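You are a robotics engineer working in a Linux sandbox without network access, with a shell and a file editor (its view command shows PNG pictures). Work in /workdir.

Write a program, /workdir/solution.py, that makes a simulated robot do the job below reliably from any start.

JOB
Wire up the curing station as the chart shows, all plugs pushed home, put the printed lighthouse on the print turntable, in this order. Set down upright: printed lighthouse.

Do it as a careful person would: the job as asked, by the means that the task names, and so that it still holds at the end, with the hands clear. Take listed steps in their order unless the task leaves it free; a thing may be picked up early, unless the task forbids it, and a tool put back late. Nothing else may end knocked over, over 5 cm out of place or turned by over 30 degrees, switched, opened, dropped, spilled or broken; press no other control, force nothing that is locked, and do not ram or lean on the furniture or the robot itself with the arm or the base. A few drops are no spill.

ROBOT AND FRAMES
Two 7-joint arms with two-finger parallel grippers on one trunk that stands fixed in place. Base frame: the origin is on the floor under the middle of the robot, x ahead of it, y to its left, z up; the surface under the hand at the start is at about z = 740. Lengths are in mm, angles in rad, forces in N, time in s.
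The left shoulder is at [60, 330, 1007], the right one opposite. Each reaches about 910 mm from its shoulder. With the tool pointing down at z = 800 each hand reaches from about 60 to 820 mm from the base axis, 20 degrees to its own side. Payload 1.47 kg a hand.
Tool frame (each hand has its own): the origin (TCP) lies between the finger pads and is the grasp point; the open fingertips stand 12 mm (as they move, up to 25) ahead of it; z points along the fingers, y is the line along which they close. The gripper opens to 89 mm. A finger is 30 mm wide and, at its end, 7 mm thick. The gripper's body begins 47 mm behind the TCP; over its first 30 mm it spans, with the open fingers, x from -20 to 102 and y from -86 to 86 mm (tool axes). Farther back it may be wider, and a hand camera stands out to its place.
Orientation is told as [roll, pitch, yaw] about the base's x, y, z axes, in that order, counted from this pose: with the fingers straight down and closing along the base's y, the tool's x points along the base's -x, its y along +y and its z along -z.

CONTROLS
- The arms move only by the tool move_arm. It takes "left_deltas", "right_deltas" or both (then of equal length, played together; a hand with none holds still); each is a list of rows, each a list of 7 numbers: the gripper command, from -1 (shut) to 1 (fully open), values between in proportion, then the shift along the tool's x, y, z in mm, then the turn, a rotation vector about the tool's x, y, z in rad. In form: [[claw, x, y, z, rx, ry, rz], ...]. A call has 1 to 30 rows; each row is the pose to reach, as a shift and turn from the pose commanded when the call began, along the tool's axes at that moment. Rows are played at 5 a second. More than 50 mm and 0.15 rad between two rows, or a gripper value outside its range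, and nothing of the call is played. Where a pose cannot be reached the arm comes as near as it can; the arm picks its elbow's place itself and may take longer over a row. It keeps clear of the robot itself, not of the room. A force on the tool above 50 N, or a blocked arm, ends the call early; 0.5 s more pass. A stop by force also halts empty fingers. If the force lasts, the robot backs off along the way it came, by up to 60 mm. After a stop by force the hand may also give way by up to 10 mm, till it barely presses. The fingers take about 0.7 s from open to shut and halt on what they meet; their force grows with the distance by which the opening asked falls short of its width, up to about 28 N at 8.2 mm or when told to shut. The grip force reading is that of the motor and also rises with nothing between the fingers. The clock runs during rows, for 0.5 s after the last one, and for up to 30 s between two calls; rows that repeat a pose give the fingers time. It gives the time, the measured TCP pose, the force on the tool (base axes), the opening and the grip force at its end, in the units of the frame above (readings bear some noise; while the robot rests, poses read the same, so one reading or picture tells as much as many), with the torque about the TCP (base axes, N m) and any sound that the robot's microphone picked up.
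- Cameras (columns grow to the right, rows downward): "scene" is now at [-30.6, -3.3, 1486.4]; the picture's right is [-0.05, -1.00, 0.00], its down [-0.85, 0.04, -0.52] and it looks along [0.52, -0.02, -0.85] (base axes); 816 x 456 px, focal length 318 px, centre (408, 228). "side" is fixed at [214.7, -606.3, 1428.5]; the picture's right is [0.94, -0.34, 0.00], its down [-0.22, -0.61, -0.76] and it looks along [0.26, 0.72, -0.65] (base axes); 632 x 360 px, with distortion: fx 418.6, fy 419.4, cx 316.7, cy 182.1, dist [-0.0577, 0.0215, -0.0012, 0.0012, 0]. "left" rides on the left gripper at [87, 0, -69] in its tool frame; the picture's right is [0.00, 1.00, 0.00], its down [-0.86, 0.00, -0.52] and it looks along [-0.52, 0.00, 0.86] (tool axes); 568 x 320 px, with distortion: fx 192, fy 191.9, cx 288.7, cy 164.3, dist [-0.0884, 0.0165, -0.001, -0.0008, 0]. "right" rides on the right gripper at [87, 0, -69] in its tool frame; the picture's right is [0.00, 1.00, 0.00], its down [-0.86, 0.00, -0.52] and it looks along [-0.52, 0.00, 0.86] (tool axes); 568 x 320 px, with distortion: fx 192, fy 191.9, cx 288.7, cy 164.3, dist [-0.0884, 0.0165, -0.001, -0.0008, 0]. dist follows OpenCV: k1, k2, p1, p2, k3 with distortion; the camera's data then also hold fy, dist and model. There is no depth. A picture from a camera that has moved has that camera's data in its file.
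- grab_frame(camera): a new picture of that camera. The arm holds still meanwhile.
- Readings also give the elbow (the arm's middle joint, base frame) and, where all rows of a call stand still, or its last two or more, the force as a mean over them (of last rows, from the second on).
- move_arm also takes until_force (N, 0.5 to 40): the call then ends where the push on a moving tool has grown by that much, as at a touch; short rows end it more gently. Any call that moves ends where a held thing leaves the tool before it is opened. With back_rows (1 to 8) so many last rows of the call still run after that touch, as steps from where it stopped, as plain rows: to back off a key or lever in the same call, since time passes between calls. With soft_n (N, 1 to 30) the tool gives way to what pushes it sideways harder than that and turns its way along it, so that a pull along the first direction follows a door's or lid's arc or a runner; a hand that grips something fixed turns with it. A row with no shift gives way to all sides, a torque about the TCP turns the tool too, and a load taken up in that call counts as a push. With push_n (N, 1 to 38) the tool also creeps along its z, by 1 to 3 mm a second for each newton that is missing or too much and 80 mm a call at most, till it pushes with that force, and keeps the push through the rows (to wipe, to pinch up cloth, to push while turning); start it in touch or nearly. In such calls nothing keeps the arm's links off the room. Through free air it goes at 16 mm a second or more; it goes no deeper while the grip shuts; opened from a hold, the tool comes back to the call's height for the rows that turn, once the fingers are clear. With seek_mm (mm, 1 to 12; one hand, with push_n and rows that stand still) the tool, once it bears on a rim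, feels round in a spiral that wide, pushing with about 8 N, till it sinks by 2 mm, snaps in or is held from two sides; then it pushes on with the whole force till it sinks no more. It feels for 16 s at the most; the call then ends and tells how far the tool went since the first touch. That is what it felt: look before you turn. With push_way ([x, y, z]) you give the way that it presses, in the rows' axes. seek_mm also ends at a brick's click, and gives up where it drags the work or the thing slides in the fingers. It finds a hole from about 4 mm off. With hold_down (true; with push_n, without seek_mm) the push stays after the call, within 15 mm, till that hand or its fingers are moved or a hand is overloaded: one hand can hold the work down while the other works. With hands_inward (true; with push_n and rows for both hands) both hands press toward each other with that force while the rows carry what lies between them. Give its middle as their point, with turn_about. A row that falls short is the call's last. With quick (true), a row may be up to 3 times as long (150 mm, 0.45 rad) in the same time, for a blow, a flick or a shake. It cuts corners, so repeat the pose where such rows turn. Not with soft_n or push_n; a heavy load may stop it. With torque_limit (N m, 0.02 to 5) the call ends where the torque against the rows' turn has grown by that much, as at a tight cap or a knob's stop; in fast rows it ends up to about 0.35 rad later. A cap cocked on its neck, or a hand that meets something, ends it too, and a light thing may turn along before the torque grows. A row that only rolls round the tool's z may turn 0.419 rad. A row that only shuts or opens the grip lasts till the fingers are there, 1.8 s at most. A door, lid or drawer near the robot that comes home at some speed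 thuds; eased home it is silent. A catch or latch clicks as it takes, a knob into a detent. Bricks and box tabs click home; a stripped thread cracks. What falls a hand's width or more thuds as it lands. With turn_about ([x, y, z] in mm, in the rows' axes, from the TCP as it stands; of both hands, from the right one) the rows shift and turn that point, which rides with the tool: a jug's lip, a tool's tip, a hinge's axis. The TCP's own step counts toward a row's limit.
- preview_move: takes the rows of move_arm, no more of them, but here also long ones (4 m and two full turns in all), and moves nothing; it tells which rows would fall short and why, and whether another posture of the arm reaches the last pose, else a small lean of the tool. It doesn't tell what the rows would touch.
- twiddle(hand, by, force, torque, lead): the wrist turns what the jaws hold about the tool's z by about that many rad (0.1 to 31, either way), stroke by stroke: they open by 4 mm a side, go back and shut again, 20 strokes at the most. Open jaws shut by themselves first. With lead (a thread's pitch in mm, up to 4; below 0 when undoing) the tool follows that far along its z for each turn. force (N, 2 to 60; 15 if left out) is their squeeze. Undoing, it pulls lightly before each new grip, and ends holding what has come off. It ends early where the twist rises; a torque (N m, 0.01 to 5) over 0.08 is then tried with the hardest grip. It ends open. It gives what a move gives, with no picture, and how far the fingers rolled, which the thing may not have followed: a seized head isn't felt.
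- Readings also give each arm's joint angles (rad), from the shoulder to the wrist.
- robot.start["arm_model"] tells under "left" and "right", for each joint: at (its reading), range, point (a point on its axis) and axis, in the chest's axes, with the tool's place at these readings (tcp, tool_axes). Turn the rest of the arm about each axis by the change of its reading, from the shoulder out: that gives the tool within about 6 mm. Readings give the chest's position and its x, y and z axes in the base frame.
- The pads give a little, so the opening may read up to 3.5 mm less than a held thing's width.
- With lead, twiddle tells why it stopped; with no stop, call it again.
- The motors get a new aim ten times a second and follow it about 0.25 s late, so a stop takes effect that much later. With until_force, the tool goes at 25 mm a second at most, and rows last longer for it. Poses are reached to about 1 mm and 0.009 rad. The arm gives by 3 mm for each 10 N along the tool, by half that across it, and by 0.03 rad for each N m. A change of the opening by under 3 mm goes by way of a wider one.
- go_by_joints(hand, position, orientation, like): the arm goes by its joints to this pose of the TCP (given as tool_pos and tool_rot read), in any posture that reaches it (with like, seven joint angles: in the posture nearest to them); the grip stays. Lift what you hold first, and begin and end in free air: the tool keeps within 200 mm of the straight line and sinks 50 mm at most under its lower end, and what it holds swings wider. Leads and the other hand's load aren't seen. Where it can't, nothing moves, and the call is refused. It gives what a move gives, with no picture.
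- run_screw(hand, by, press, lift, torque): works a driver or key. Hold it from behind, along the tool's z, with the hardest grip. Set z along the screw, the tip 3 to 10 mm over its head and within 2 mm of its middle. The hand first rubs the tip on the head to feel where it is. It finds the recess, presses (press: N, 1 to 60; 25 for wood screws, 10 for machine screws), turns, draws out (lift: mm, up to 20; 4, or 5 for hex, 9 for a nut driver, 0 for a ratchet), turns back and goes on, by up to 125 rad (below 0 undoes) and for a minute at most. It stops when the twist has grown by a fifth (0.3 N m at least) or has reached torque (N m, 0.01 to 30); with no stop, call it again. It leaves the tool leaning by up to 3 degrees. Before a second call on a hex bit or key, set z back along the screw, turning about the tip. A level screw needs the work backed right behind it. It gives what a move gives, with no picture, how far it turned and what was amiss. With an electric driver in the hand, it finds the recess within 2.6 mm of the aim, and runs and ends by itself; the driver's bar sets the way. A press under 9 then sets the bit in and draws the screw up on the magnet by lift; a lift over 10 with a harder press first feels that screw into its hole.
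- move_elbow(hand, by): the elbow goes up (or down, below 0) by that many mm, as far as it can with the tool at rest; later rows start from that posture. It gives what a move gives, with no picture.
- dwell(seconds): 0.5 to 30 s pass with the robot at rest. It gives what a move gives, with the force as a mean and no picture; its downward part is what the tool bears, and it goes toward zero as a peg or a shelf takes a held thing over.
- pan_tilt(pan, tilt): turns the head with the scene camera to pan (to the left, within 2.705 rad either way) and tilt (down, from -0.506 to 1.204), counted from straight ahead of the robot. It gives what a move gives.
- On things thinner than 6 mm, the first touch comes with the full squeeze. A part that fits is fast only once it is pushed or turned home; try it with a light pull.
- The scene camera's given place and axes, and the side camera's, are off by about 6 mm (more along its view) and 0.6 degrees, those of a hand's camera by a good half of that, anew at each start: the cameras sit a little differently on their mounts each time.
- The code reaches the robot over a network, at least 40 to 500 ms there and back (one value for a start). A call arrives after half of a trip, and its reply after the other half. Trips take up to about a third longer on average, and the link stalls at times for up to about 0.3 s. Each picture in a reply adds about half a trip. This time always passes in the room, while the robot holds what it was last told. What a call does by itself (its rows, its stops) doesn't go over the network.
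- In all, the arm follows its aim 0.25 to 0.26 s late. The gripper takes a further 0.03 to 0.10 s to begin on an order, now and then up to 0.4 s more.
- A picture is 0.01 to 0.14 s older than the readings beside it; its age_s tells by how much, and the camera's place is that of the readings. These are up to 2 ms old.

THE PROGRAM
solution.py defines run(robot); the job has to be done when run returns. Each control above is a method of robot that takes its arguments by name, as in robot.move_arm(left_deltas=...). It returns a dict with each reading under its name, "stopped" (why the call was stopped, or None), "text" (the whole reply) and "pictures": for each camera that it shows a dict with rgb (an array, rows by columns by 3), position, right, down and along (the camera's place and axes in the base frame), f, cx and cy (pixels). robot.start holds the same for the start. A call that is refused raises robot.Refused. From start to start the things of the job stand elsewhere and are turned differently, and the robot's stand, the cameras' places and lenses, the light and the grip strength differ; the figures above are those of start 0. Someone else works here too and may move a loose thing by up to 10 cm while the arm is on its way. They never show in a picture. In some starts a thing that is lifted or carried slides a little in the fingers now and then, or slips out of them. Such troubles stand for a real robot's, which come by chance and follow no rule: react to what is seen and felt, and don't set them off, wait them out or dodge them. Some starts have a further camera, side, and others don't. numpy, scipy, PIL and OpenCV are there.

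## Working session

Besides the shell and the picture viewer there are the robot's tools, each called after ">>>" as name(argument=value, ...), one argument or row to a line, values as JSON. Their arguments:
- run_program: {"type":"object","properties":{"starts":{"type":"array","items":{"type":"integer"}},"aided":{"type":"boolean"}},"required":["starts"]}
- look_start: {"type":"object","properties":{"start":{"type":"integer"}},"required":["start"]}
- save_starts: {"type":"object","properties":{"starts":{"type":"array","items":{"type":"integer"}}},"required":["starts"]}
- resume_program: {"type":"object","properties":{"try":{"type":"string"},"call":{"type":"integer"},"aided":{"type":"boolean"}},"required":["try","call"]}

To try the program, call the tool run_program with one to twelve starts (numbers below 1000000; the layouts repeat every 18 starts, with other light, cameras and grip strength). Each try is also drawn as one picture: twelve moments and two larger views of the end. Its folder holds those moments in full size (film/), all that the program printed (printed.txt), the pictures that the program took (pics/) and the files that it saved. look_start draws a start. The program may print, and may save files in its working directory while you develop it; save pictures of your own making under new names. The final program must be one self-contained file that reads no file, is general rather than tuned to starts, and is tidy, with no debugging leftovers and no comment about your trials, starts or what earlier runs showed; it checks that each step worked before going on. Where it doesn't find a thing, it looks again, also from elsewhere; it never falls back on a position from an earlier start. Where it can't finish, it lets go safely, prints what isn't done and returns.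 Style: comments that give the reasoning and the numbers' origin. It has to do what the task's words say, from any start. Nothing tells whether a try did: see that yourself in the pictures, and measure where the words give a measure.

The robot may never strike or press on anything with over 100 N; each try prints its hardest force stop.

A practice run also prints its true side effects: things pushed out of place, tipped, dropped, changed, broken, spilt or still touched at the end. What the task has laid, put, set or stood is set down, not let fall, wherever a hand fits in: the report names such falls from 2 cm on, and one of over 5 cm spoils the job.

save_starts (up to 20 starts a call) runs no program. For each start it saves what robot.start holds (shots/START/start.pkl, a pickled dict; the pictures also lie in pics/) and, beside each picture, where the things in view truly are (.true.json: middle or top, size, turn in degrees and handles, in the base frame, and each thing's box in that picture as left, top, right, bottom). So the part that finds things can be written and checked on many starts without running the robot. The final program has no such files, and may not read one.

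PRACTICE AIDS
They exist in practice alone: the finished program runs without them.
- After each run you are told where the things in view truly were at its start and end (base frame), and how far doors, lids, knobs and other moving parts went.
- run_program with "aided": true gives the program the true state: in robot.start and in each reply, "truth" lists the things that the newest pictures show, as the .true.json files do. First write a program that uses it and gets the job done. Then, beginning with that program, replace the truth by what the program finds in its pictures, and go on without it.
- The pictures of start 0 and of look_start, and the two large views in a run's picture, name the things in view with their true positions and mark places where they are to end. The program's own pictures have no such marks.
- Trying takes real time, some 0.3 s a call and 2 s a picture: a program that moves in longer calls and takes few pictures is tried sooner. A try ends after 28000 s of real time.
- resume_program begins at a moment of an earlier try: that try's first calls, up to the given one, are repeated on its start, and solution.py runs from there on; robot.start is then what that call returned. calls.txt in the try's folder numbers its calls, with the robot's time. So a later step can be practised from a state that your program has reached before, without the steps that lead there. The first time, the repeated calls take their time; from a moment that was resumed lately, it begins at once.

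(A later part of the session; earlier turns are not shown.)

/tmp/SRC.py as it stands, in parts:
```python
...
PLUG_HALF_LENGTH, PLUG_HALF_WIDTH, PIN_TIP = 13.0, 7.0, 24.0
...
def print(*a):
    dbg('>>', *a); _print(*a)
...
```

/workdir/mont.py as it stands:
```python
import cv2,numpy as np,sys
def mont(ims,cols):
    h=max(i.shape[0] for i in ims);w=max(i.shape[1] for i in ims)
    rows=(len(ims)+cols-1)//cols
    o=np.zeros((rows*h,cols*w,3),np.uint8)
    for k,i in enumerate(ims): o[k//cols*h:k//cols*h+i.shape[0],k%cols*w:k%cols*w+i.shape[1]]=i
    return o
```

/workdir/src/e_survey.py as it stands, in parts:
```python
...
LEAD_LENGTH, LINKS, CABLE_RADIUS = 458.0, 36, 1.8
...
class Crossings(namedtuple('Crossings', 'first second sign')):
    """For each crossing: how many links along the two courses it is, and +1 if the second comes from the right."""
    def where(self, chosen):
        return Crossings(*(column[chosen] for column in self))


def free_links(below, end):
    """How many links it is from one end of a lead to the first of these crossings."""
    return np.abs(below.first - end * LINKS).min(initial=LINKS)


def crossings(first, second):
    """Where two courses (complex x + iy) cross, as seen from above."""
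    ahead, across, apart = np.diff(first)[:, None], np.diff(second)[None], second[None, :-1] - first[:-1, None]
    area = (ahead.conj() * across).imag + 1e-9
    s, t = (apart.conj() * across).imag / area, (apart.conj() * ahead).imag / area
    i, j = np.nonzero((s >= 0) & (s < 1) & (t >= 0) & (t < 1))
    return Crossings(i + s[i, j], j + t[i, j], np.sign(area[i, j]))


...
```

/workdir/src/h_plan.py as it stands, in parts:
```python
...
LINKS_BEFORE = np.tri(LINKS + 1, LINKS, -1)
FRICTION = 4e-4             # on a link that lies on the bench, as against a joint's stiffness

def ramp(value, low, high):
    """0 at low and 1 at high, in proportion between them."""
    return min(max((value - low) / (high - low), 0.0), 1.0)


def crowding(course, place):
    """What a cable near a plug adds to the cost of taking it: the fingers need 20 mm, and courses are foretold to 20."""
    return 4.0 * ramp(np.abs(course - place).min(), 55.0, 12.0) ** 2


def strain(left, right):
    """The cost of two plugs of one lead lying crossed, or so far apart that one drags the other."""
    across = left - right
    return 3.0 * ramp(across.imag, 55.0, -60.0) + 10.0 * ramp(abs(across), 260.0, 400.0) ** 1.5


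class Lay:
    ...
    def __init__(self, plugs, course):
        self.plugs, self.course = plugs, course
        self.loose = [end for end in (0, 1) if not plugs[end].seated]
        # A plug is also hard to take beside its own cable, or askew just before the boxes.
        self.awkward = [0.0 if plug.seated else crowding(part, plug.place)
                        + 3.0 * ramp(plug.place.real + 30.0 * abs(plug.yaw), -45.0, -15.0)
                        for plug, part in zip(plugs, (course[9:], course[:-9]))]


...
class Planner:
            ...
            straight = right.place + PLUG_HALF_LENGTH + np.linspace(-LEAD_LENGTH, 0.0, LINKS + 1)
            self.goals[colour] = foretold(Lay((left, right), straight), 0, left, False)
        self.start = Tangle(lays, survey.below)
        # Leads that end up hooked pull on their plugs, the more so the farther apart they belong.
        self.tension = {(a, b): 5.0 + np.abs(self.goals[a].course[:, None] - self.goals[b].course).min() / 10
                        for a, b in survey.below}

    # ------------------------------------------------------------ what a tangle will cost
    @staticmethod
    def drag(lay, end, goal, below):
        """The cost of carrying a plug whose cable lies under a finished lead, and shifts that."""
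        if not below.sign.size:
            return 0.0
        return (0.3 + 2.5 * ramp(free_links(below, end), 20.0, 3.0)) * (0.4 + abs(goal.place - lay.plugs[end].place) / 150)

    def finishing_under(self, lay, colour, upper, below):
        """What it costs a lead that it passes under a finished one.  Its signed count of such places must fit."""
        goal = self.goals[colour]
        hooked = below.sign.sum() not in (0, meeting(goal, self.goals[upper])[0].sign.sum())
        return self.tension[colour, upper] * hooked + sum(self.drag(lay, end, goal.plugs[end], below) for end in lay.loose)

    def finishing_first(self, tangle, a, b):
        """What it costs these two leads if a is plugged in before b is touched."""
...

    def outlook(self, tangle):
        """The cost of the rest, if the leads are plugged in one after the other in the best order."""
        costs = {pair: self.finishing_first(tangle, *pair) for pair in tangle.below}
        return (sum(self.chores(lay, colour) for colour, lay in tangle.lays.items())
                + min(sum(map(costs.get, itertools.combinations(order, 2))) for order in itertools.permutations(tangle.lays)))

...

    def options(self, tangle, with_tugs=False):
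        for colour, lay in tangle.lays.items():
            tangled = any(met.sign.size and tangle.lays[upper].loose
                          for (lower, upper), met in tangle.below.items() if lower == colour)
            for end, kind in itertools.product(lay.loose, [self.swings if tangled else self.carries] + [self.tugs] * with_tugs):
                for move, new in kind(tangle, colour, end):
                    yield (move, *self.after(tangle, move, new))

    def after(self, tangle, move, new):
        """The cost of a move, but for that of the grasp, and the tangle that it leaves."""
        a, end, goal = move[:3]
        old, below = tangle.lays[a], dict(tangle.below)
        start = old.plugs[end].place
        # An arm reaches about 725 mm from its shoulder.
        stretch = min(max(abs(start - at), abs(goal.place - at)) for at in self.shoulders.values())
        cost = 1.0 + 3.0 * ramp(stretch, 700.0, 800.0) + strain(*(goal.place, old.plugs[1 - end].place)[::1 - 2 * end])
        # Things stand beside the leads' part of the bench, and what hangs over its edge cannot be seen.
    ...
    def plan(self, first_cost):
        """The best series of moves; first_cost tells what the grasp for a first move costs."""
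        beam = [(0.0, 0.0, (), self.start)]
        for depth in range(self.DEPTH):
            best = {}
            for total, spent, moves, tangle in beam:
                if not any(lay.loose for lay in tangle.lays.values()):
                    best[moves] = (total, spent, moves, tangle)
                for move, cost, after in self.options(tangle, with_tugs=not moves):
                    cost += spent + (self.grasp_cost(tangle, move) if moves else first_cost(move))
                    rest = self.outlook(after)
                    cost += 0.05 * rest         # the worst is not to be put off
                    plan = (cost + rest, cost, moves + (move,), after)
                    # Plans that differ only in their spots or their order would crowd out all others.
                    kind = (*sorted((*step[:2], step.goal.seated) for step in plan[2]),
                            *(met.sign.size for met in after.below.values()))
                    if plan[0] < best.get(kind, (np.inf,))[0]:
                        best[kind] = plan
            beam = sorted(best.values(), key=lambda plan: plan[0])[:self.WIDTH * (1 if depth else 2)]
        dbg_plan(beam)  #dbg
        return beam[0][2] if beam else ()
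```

View /workdir/v/a.png

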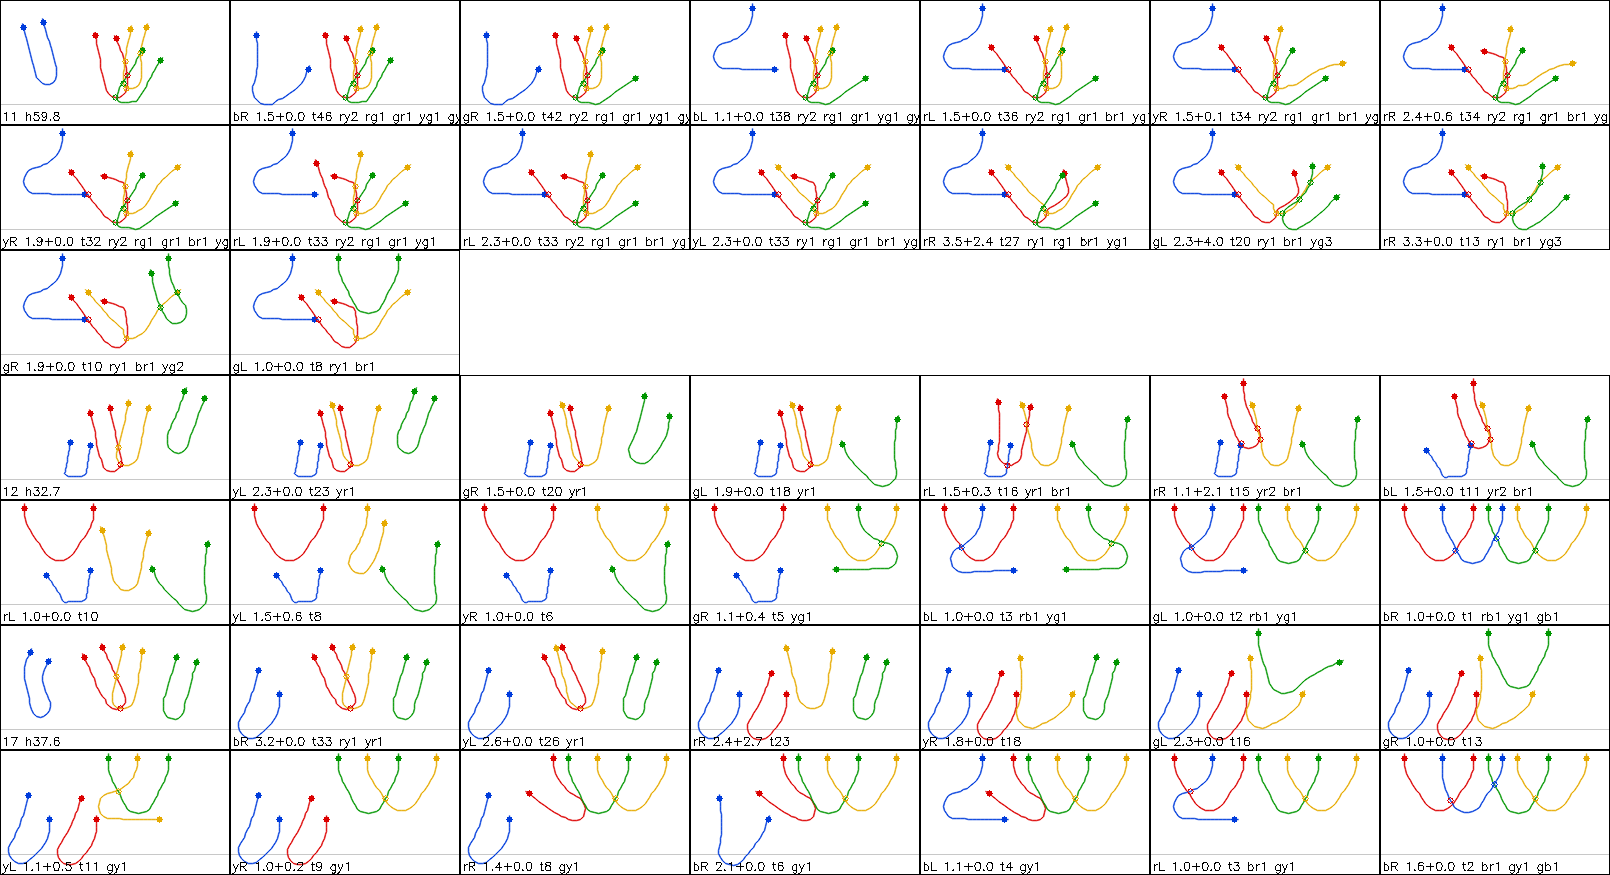

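```bash
cd /workdir; python3 - <<'EOF'
s=open('src/h_plan.py').read()
a=s.index("def crowding("); b=s.index("def strain(")
s=s[:a]+'''def crowding(course, place, part=slice(None)):
    """What a lead near a plug adds to the cost of taking it: the fingers need 20 mm, and courses are foretold to 20."""
    return 6.0 * ramp((np.abs(course - place) - GIRTH)[part].min(), 52.0, 8.0) ** 2


'''+s[b:]
s=s.replace("""FRICTION = 4e-4 ""","""GIRTH = np.array([PLUG_HALF_WIDTH] * 3 + [CABLE_RADIUS] * (LINKS - 5) + [PLUG_HALF_WIDTH] * 3)
FRICTION = 4e-4 """)
s=s.replace("crowding(part, plug.place)","crowding(course, plug.place, part)").replace("zip(plugs, (course[9:], course[:-9]))","zip(plugs, (slice(9, None), slice(-9)))")
a=s.index("    def options("); b=s.index("    def after(")
s=s[:a]+'''    def options(self, tangle, with_tugs=False):
        """The moves with their costs and outcomes.  Nothing is plugged in while leads are woven together."""
        woven = self.wrong_crossings(tangle) > 0
        for colour, lay in tangle.lays.items():
            others = [name for name, other in tangle.lays.items() if name != colour and other.loose]
            lower = any(tangle.below[colour, name].sign.size for name in others)
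            upper = any(tangle.below[name, colour].sign.size for name in others)
            kinds = [self.swings if lower or woven and not upper else self.carries] + [self.tugs] * with_tugs
            for end, kind in itertools.product(lay.loose, kinds):
                for move, new in kind(tangle, colour, end):
                    if not (woven and move.goal.seated):
                        yield (move, *self.after(tangle, move, new))

'''+s[b:]
s=s.replace('''    def outlook(self''','''    @staticmethod
    def wrong_crossings(tangle):
        """How many crossings keep the unfinished leads from being taken off one another in any order."""
        return min(sum(tangle.below[pair].sign.size for pair in itertools.combinations(order, 2))
                   for order in itertools.permutations(colour for colour, lay in tangle.lays.items() if lay.loose))

    def outlook(self''')
s=s.replace("""            beam = sorted(best.values(), key=lambda plan: plan[0])[:self.WIDTH * (1 if depth else 2)]""",
"""            beam = sorted(best.values(), key=lambda plan: plan[0])
            # The moves that prepare an untangling gain nothing at first, so more of those are kept.
            beam = beam[:self.WIDTH] + [plan for plan in beam[self.WIDTH:] if self.wrong_crossings(plan[3])][:3 * self.WIDTH]""")
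s=s.replace("for depth in range(self.DEPTH):","for _ in range(self.DEPTH):")
s=s.replace("(0.3 + 2.5 * ramp(free_links(below, end), 20.0, 3.0))","(0.3 + 3.0 * ramp(free_links(below, end), 20.0, 3.0))")
open('src/h_plan.py','w').write(s)
s=open('src/e_survey.py').read()
s=s.replace('''    ahead, across, apart = np.diff(first)[:, None], np.diff(second)[None], second[None, :-1] - first[:-1, None]
    area = (ahead.conj() * across).imag + 1e-9
    s, t = (apart.conj() * across).imag / area, (apart.conj() * ahead).imag / area
    i, j = np.nonzero((s >= 0) & (s < 1) & (t >= 0) & (t < 1))
    return Crossings(i + s[i, j], j + t[i, j], np.sign(area[i, j]))
''','''    apart = second - first[:, None]
    # How far to the left of each link of the one course each point of the other lies.
    of_first = ((first[1:] - first[:-1]).conj()[:, None] * apart[:-1]).imag
    of_second = ((second[:-1] - second[1:]).conj() * apart[:, :-1]).imag
    i, j = np.nonzero((of_first[:, :-1] * of_first[:, 1:] < 0) & (of_second[:-1] * of_second[1:] < 0))
    return Crossings(i + of_second[i, j] / (of_second[i, j] - of_second[i + 1, j]),
                     j + of_first[i, j] / (of_first[i, j] - of_first[i, j + 1]), np.sign(of_first[i, j + 1]))
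''')
s=s.replace("return Crossings(*(column[chosen] for column in self))","return Crossings(self.first[chosen], self.second[chosen], self.sign[chosen])")
open('src/e_survey.py','w').write(s)
EOF
python3 - <<'EOF'
from dev import *
print(crossings(np.array([0,10+0j,20]),np.array([13-5j,13+15j])))
EOF
(python3 tp.py 11 12; cp v/s.png v/a.png) & (sleep 3; python3 tp.py 17 7; cp v/s.png v/b.png); wait
```

```text
Crossings(first=array([1.3]), second=array([0.25]), sign=array([1.]))
17 23.4 hook 2.0 116.9s gR(-132,-308) yR(-202,-217) gL(-135,-58) rL(-170,177) yL(-128,-141) rR(-53,-70) yL(-58,-23) rR(-210,120) yL yR rR bR(-75,0) bL bR rL
7 18.5 hook 0.0 64.0s bL(-137,286) rR(-86,246) bR(-210,120) gL(-210,-90) gR rR rL bL yR yL gL bR
11 34.4 hook 23.3 97.2s gR(-239,-191) bL(-84,156) rL(-123,117) yR(-191,-246) bR(-119,51) bR(-210,120) rR(-152,35) bL(-138,306) yR(-123,-198) rL(-181,179) yL(-108,67) rL(-232,204) gL(-139,-50) gR(-159,-100) gR(-218,-178)
12 21.6 hook 0.0 87.5s yR(-133,-177) rL(-219,203) yL(-94,69) rR(-75,150) gL(-75,-90) gR gL yL yR rL bR bL(-165,60) rR bL
```

View /workdir/v/a.png

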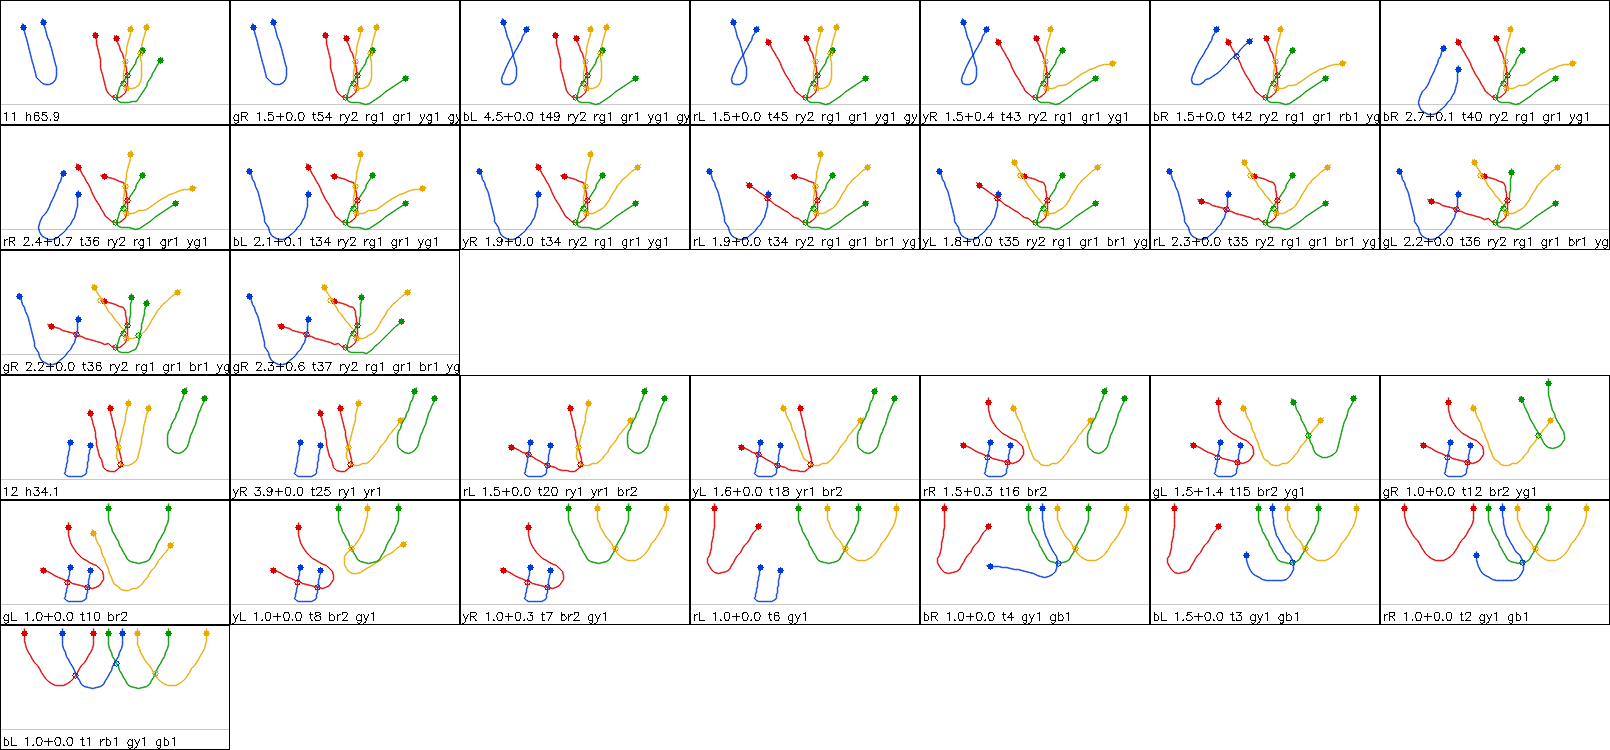

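View /workdir/v/b.png

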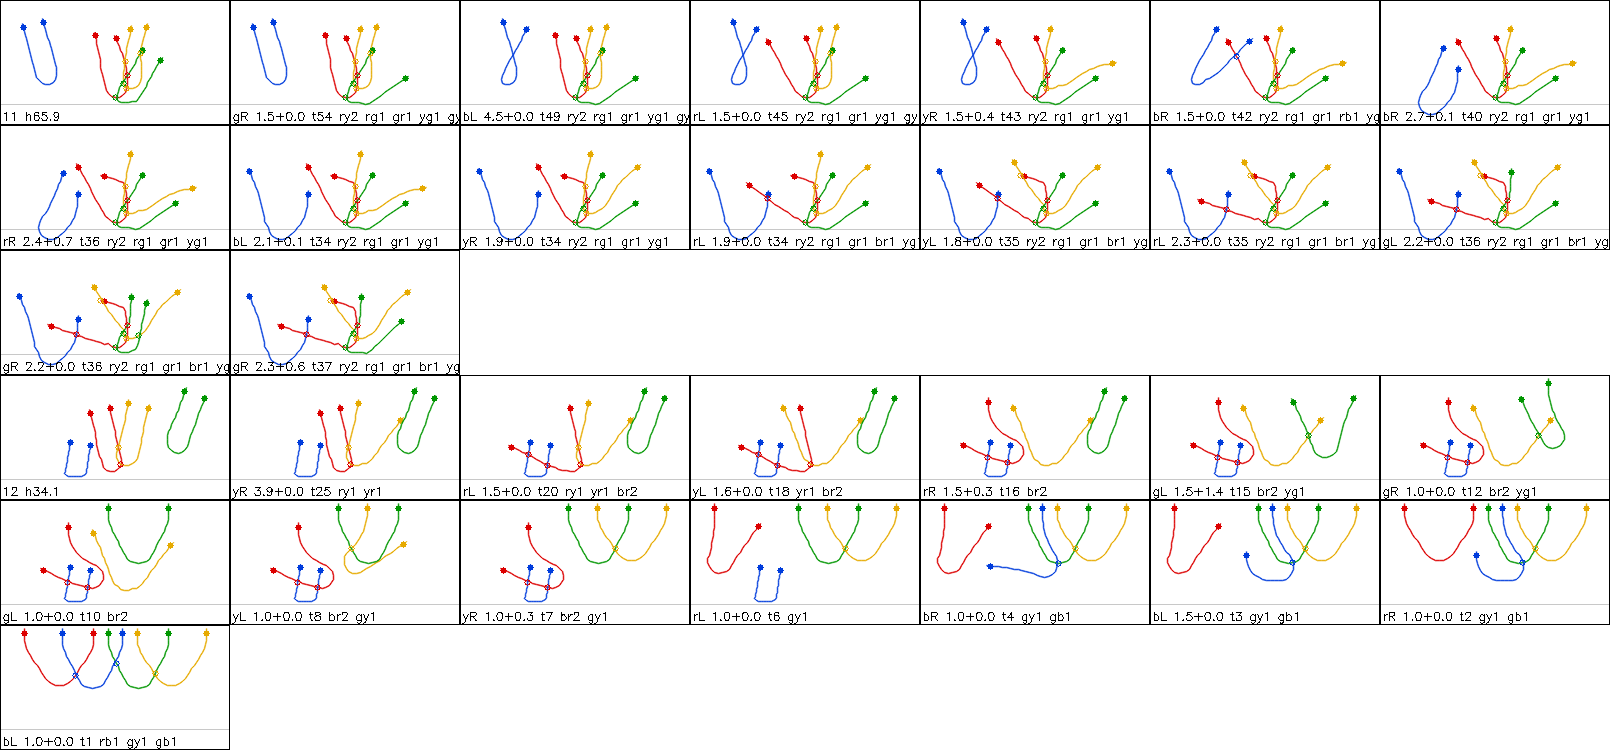

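```bash
cd /workdir && ls && wc -l src/*.py && cat src/h_plan.py
```

```text
ba0.py
ba1.py
brief.py
build.py
dev.py
devtail.py
e1.py
fit.py
fit2.py
geo.py
ins.py
lay.py
lib0.py
lib1.py
mont.py
obs.pkl
old
pics
runs
sh.py
shots
solution.py
src
start0
surveys.pkl
t.py
t2.py
top.py
tp.py
tr.py
v
   95 src/a_head.py
  107 src/b_view.py
  130 src/c_station.py
  105 src/d_shapes.py
   82 src/e_bench.py
  172 src/e_survey.py
  118 src/f_grasp.py
  133 src/g_arms.py
  255 src/h_plan.py
  386 src/i_job.py
  136 src/j_tower.py
 1719 total
# ---------------------------------------------------------------- planning the order of moves
# A plug is always carried over the other leads, so what passes under another lead stays under it.
# Carrying such a plug anywhere would hook the two into each other.  Hence a lead that lies under an
# unfinished one is only swung about that place, or drawn out by its cable.  Costs are counted in moves.
Plug = namedtuple('Plug', 'place yaw seated')       # the place is complex, as seen from above
# End 0 belongs in the left socket.  The kind is 'carry', 'swing' or 'tug'; a tug holds the cable at the link.
Move = namedtuple('Move', 'colour end goal kind link', defaults=[0])
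Tangle = namedtuple('Tangle', 'lays below')         # below: as in a survey

# The cable as an elastic rod, fitted to measured courses.  At rest it has two straight legs and turns
# by half a circle over its middle 9 links; two joints at each end lie within the plug.
REST_TURN = np.pi * np.clip((np.arange(LINKS) - 13) / 9, 0, 1)
JOINTS = np.diff(np.eye(LINKS), axis=0)
STIFFNESS = JOINTS.T @ np.diag([50.0] * 2 + [1.0] * (LINKS - 5) + [50.0] * 2) @ JOINTS + np.diag([1e3] + [0] * (LINKS - 1))
LINKS_BEFORE = np.tri(LINKS + 1, LINKS, -1)
GIRTH = np.array([PLUG_HALF_WIDTH] * 3 + [CABLE_RADIUS] * (LINKS - 5) + [PLUG_HALF_WIDTH] * 3)
FRICTION = 4e-4             # on a link that lies on the bench, as against a joint's stiffness


def ramp(value, low, high):
    """0 at low and 1 at high, in proportion between them."""
    return min(max((value - low) / (high - low), 0.0), 1.0)


def crowding(course, place, part=slice(None)):
    """What a lead near a plug adds to the cost of taking it: the fingers need 20 mm, and courses are foretold to 20."""
    return 6.0 * ramp((np.abs(course - place) - GIRTH)[part].min(), 52.0, 8.0) ** 2


def strain(left, right):
    """The cost of two plugs of one lead lying crossed, or so far apart that one drags the other."""
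    across = left - right
    return 3.0 * ramp(across.imag, 55.0, -60.0) + 10.0 * ramp(abs(across), 260.0, 400.0) ** 1.5


class Lay:
    """One lead, as seen or as foretold."""

    def __init__(self, plugs, course):
        self.plugs, self.course = plugs, course
        self.loose = [end for end in (0, 1) if not plugs[end].seated]
        # A plug is also hard to take beside its own cable, or askew just before the boxes.
        self.awkward = [0.0 if plug.seated else crowding(course, plug.place, part)
                        + 3.0 * ramp(plug.place.real + 30.0 * abs(plug.yaw), -45.0, -15.0)
                        for plug, part in zip(plugs, (slice(9, None), slice(-9)))]


@functools.lru_cache(20000)
def foretold(old, end, goal, pinned):
    """How a lead lies once one plug is at its goal: it bends as little as friction and the other plug allow."""
    way, other = 1 - 2 * end, old.plugs[1 - end]
    was, nose = old.course[::way], goal.place + PLUG_HALF_LENGTH * np.exp(1j * goal.yaw)
    friction = FRICTION * pinned * (np.arange(LINKS + 1) > LINKS / 2)
    friction[-3:] += 1.0 if other.seated else 1.3 * FRICTION
    rest = headings = goal.yaw + np.pi + way * REST_TURN
    for _ in range(7):
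        links = LEAD_LENGTH / LINKS * np.exp(1j * headings)
        slip, levers = nose + LINKS_BEFORE @ links - was, LINKS_BEFORE * 1j * links
        pulls = levers.conj().T * friction / np.hypot(np.abs(slip), 14.0)
        step = np.linalg.solve(STIFFNESS + (pulls @ levers).real, STIFFNESS @ (rest - headings) - (pulls @ slip).real)
        headings = headings + step * min(1.0, 0.7 / (np.abs(step).max() + 1e-9))
    course = nose + LINKS_BEFORE @ (LEAD_LENGTH / LINKS * np.exp(1j * headings))
    return Lay((goal, other if other.seated else Plug(course[-2], wrap(headings[-1]), False))[::way], course[::way])


@functools.lru_cache(20000)
def swung(old, end, link, angle):
    """How a lead lies once the leg at one end is swung about a link."""
    way, course = 1 - 2 * end, old.course.copy()
    leg = course[::way][:link + 1]
    leg[:] = leg[-1] + (leg - leg[-1]) * np.exp(1j * angle)
    return Lay((Plug(leg[1], wrap(old.plugs[end].yaw + angle), False), old.plugs[1 - end])[::way], course)


@functools.lru_cache(200000)
def meeting(lower, upper):
    """The crossings of two lays, and how the second crowds the loose plugs of the first."""
    return crossings(lower.course, upper.course), sum(crowding(upper.course, lower.plugs[end].place) for end in lower.loose)


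class Planner:
    """Finds moves that untangle the leads and leave no plug buried, by looking a few moves ahead."""
    DEPTH, WIDTH = 4, 10
    TANGLED = 14.0          # for each crossing that lies the wrong way round for the order of work
    SPOTS = [complex(x, y) for x in (-75, -120, -165, -210) for y in range(-300, 301, 30)]

    def __init__(self, survey, shoulders, shifts):
        self.shoulders, self.shifts = shoulders, shifts
        lays, self.goals = {}, {}
        for colour, course in survey.courses.items():
            sockets = survey.sockets[colour]
            lays[colour] = Lay(tuple(Plug(flat(plug.place), plug.yaw, y in survey.filled)
                                     for plug, y in zip(survey.plugs[colour], sockets)), flat(course))
            left, right = (Plug(flat(seat(y).place), 0.0, True) for y in sockets)
            straight = right.place + PLUG_HALF_LENGTH + np.linspace(-LEAD_LENGTH, 0.0, LINKS + 1)
            self.goals[colour] = foretold(Lay((left, right), straight), 0, left, False)
        self.start = Tangle(lays, survey.below)
        # Leads that end up hooked pull on their plugs, the more so the farther apart they belong.
        self.tension = {(a, b): 5.0 + np.abs(self.goals[a].course[:, None] - self.goals[b].course).min() / 10
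                        for a, b in survey.below}

    # ------------------------------------------------------------ what a tangle will cost
    @staticmethod
    def drag(lay, end, goal, below):
        """The cost of carrying a plug whose cable lies under a finished lead, and shifts that."""
        if not below.sign.size:
            return 0.0
        return (0.3 + 3.0 * ramp(free_links(below, end), 20.0, 3.0)) * (0.4 + abs(goal.place - lay.plugs[end].place) / 150)

    def finishing_under(self, lay, colour, upper, below):
        """What it costs a lead that it passes under a finished one.  Its signed count of such places must fit."""
        goal = self.goals[colour]
        hooked = below.sign.sum() not in (0, meeting(goal, self.goals[upper])[0].sign.sum())
        return self.tension[colour, upper] * hooked + sum(self.drag(lay, end, goal.plugs[end], below) for end in lay.loose)

    def finishing_first(self, tangle, a, b):
        """What it costs these two leads if a is plugged in before b is touched."""
        first, second = tangle.lays[a], tangle.lays[b]
        if not first.loose:
            return meeting(second, first)[1] + self.finishing_under(second, b, a, tangle.below[b, a])
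        if not second.loose:
            return np.inf
        below, crowded = meeting(second, self.goals[a])
        return (self.TANGLED * tangle.below[a, b].sign.size + meeting(first, second)[1]
                + crowded + self.finishing_under(second, b, a, below))

    def chores(self, lay, colour):
        """The moves that a lead needs even with no other in its way."""
        (left, right), (left_goal, right_goal) = ([plug.place for plug in each.plugs] for each in (lay, self.goals[colour]))
        extra = min(strain(left_goal, right), strain(left, right_goal), 1.2) if len(lay.loose) == 2 else 0.0
        return len(lay.loose) + extra + sum(lay.awkward)

    @staticmethod
    def wrong_crossings(tangle):
        """How many crossings keep the unfinished leads from being taken off one another in any order."""
        return min(sum(tangle.below[pair].sign.size for pair in itertools.combinations(order, 2))
                   for order in itertools.permutations(colour for colour, lay in tangle.lays.items() if lay.loose))

    def outlook(self, tangle):
        """The cost of the rest, if the leads are plugged in one after the other in the best order."""
        costs = {pair: self.finishing_first(tangle, *pair) for pair in tangle.below}
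        return (sum(self.chores(lay, colour) for colour, lay in tangle.lays.items())
                + min(sum(map(costs.get, itertools.combinations(order, 2))) for order in itertools.permutations(tangle.lays)))

    # ------------------------------------------------------------ the moves
    def carries(self, tangle, colour, end):
        """To the socket, or to a spot on the bench with the legs splayed as the cable wants them."""
        lay = tangle.lays[colour]
        pinned = any(met.sign.size for (lower, _), met in tangle.below.items() if lower == colour)
        other = lay.plugs[1 - end].place
        spots = [Plug(spot, (1 - 2 * end) * 0.6 * ramp(abs((spot - other).imag), 65.0, 250.0), False)
                 for spot in self.SPOTS if abs(spot - lay.plugs[end].place) > 30.0]
        for goal in [self.goals[colour].plugs[end]] + spots:
            if strain(*(goal.place, other)[::1 - 2 * end]) < (8.0 if goal.seated else 0.8):
                yield Move(colour, end, goal, 'carry'), foretold(lay, end, goal, pinned)

    def swings(self, tangle, colour, end):
        link = int(min([16.5] + [free_links(met, end) - 0.3 for (lower, _), met in tangle.below.items() if lower == colour]))
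        for angle in np.arange(-1.2, 1.3, 0.15) if link >= 6 else ():
            new = swung(tangle.lays[colour], end, link, angle)
            goal = new.plugs[end]
            if abs(angle) * link > 3.0 and -260.0 < goal.place.real < -45.0 and abs(goal.yaw) < 1.4:
                yield Move(colour, end, goal, 'swing', link), new

    def tugs(self, tangle, colour, end):
        lay = tangle.lays[colour]
        for link, length in itertools.product(range(4, 18), (45.0, 80.0)):
            place, hold = lay.plugs[end].place, lay.course[abs(link - end * LINKS)]
            pull = length * (hold - place) / abs(hold - place)
            if min(hold.real - 20.0, (hold + pull).real) > BENCH_EDGE:
                goal = Plug(place + pull, np.angle(-pull), False)
                yield Move(colour, end, goal, 'tug', link), foretold(lay, end, goal, True)

    def options(self, tangle, with_tugs=False):
        """The moves with their costs and outcomes.  Nothing is plugged in while leads are woven together."""
        woven = self.wrong_crossings(tangle) > 0
        for colour, lay in tangle.lays.items():
            others = [name for name, other in tangle.lays.items() if name != colour and other.loose]
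            lower = any(tangle.below[colour, name].sign.size for name in others)
            upper = any(tangle.below[name, colour].sign.size for name in others)
            kinds = [self.swings if lower or woven and not upper else self.carries] + [self.tugs] * with_tugs
            for end, kind in itertools.product(lay.loose, kinds):
                for move, new in kind(tangle, colour, end):
                    if not (woven and move.goal.seated):
                        yield (move, *self.after(tangle, move, new))

    def after(self, tangle, move, new):
        """The cost of a move, but for that of the grasp, and the tangle that it leaves."""
        a, end, goal = move[:3]
        old, below = tangle.lays[a], dict(tangle.below)
        start = old.plugs[end].place
        # An arm reaches about 725 mm from its shoulder.
        stretch = min(max(abs(start - at), abs(goal.place - at)) for at in self.shoulders.values())
        cost = 1.0 + 3.0 * ramp(stretch, 700.0, 800.0) + strain(*(goal.place, old.plugs[1 - end].place)[::1 - 2 * end])
        # Things stand beside the leads' part of the bench, and what hangs over its edge cannot be seen.
        cost += 3.0 * ramp(np.abs(new.course.imag).max(), 320.0, 360.0) + ramp(new.course.real.min(), -310.0, -600.0)
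        # A plug that has been shifted about before has evidently gained less from it than was foretold.
        cost += 0.0 if goal.seated else 0.1 + 0.4 * self.shifts[a, end]
        for b, other in tangle.lays.items():
            if b == a:
                continue
            cost += 0.0 if goal.seated else 0.4 * crowding(other.course, goal.place)
            met, under, over = meeting(other, new)[0], below[a, b], below[b, a]
            if move.kind == 'swing':
                below[b, a] = Crossings(*np.hstack([met.where(np.abs(met.second - end * LINKS) < move.link),
                                                    over.where(np.abs(over.second - end * LINKS) >= move.link)]))
                cost += 1.5 * ramp(free_links(under, end), 12.0, 4.0)
            elif move.kind == 'tug':
                drawn = abs(goal.place - start) * LINKS / LEAD_LENGTH - 1.0
                below[a, b] = under.where(np.abs(under.first - end * LINKS) > drawn)
                below[b, a] = over.where(np.abs(over.second - end * LINKS) > drawn) if under.sign.size else met
            else:
                # Under a finished lead, it had better not cross back over it on the way to the bench.
                cost += self.drag(old, end, goal, under) + 4.0 * (under.sign.sum() not in (0, -met.sign.sum()))
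                below[a, b] = under if under.sign.sum() or met.sign.size > 1 else under.where(under.sign == 0)
                below[b, a] = met.where(met.sign == 0) if below[a, b].sign.size else met
        return cost, Tangle({**tangle.lays, a: new}, below)

    def grasp_cost(self, tangle, move):
        lay = tangle.lays[move.colour]
        return lay.awkward[move.end] + sum(crowding(other.course, lay.plugs[move.end].place)
                                           for other in tangle.lays.values() if other is not lay)

    def spot_instead(self, move):
        """Where on the bench to lay a plug that has not gone into its socket."""
        outcomes = {other.goal: self.after(self.start, other, new) for other, new in self.carries(self.start, *move[:2])}
        costs = {goal: cost + self.outlook(after) + abs(goal.place - move.goal.place) / 200
                 for goal, (cost, after) in outcomes.items() if not goal.seated}
        return min(costs, key=costs.get, default=Plug(move.goal.place - 90.0, 0.0, False))

    def plan(self, first_cost):
        """The best series of moves; first_cost tells what the grasp for a first move costs."""
        beam = [(0.0, 0.0, (), self.start)]
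        for _ in range(self.DEPTH):
            best = {}
            for total, spent, moves, tangle in beam:
                if not any(lay.loose for lay in tangle.lays.values()):
                    best[moves] = (total, spent, moves, tangle)
                for move, cost, after in self.options(tangle, with_tugs=not moves):
                    cost += spent + (self.grasp_cost(tangle, move) if moves else first_cost(move))
                    rest = self.outlook(after)
                    cost += 0.05 * rest         # the worst is not to be put off
                    plan = (cost + rest, cost, moves + (move,), after)
                    # Plans that differ only in their spots or their order would crowd out all others.
                    kind = (*sorted((*step[:2], step.goal.seated) for step in plan[2]),
                            *(met.sign.size for met in after.below.values()))
                    if plan[0] < best.get(kind, (np.inf,))[0]:
                        best[kind] = plan
            beam = sorted(best.values(), key=lambda plan: plan[0])
            # The moves that prepare an untangling gain nothing at first, so more of those are kept.
            beam = beam[:self.WIDTH] + [plan for plan in beam[self.WIDTH:] if self.wrong_crossings(plan[3])][:3 * self.WIDTH]
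        dbg_plan(beam)  #dbg
        return beam[0][2] if beam else ()
```

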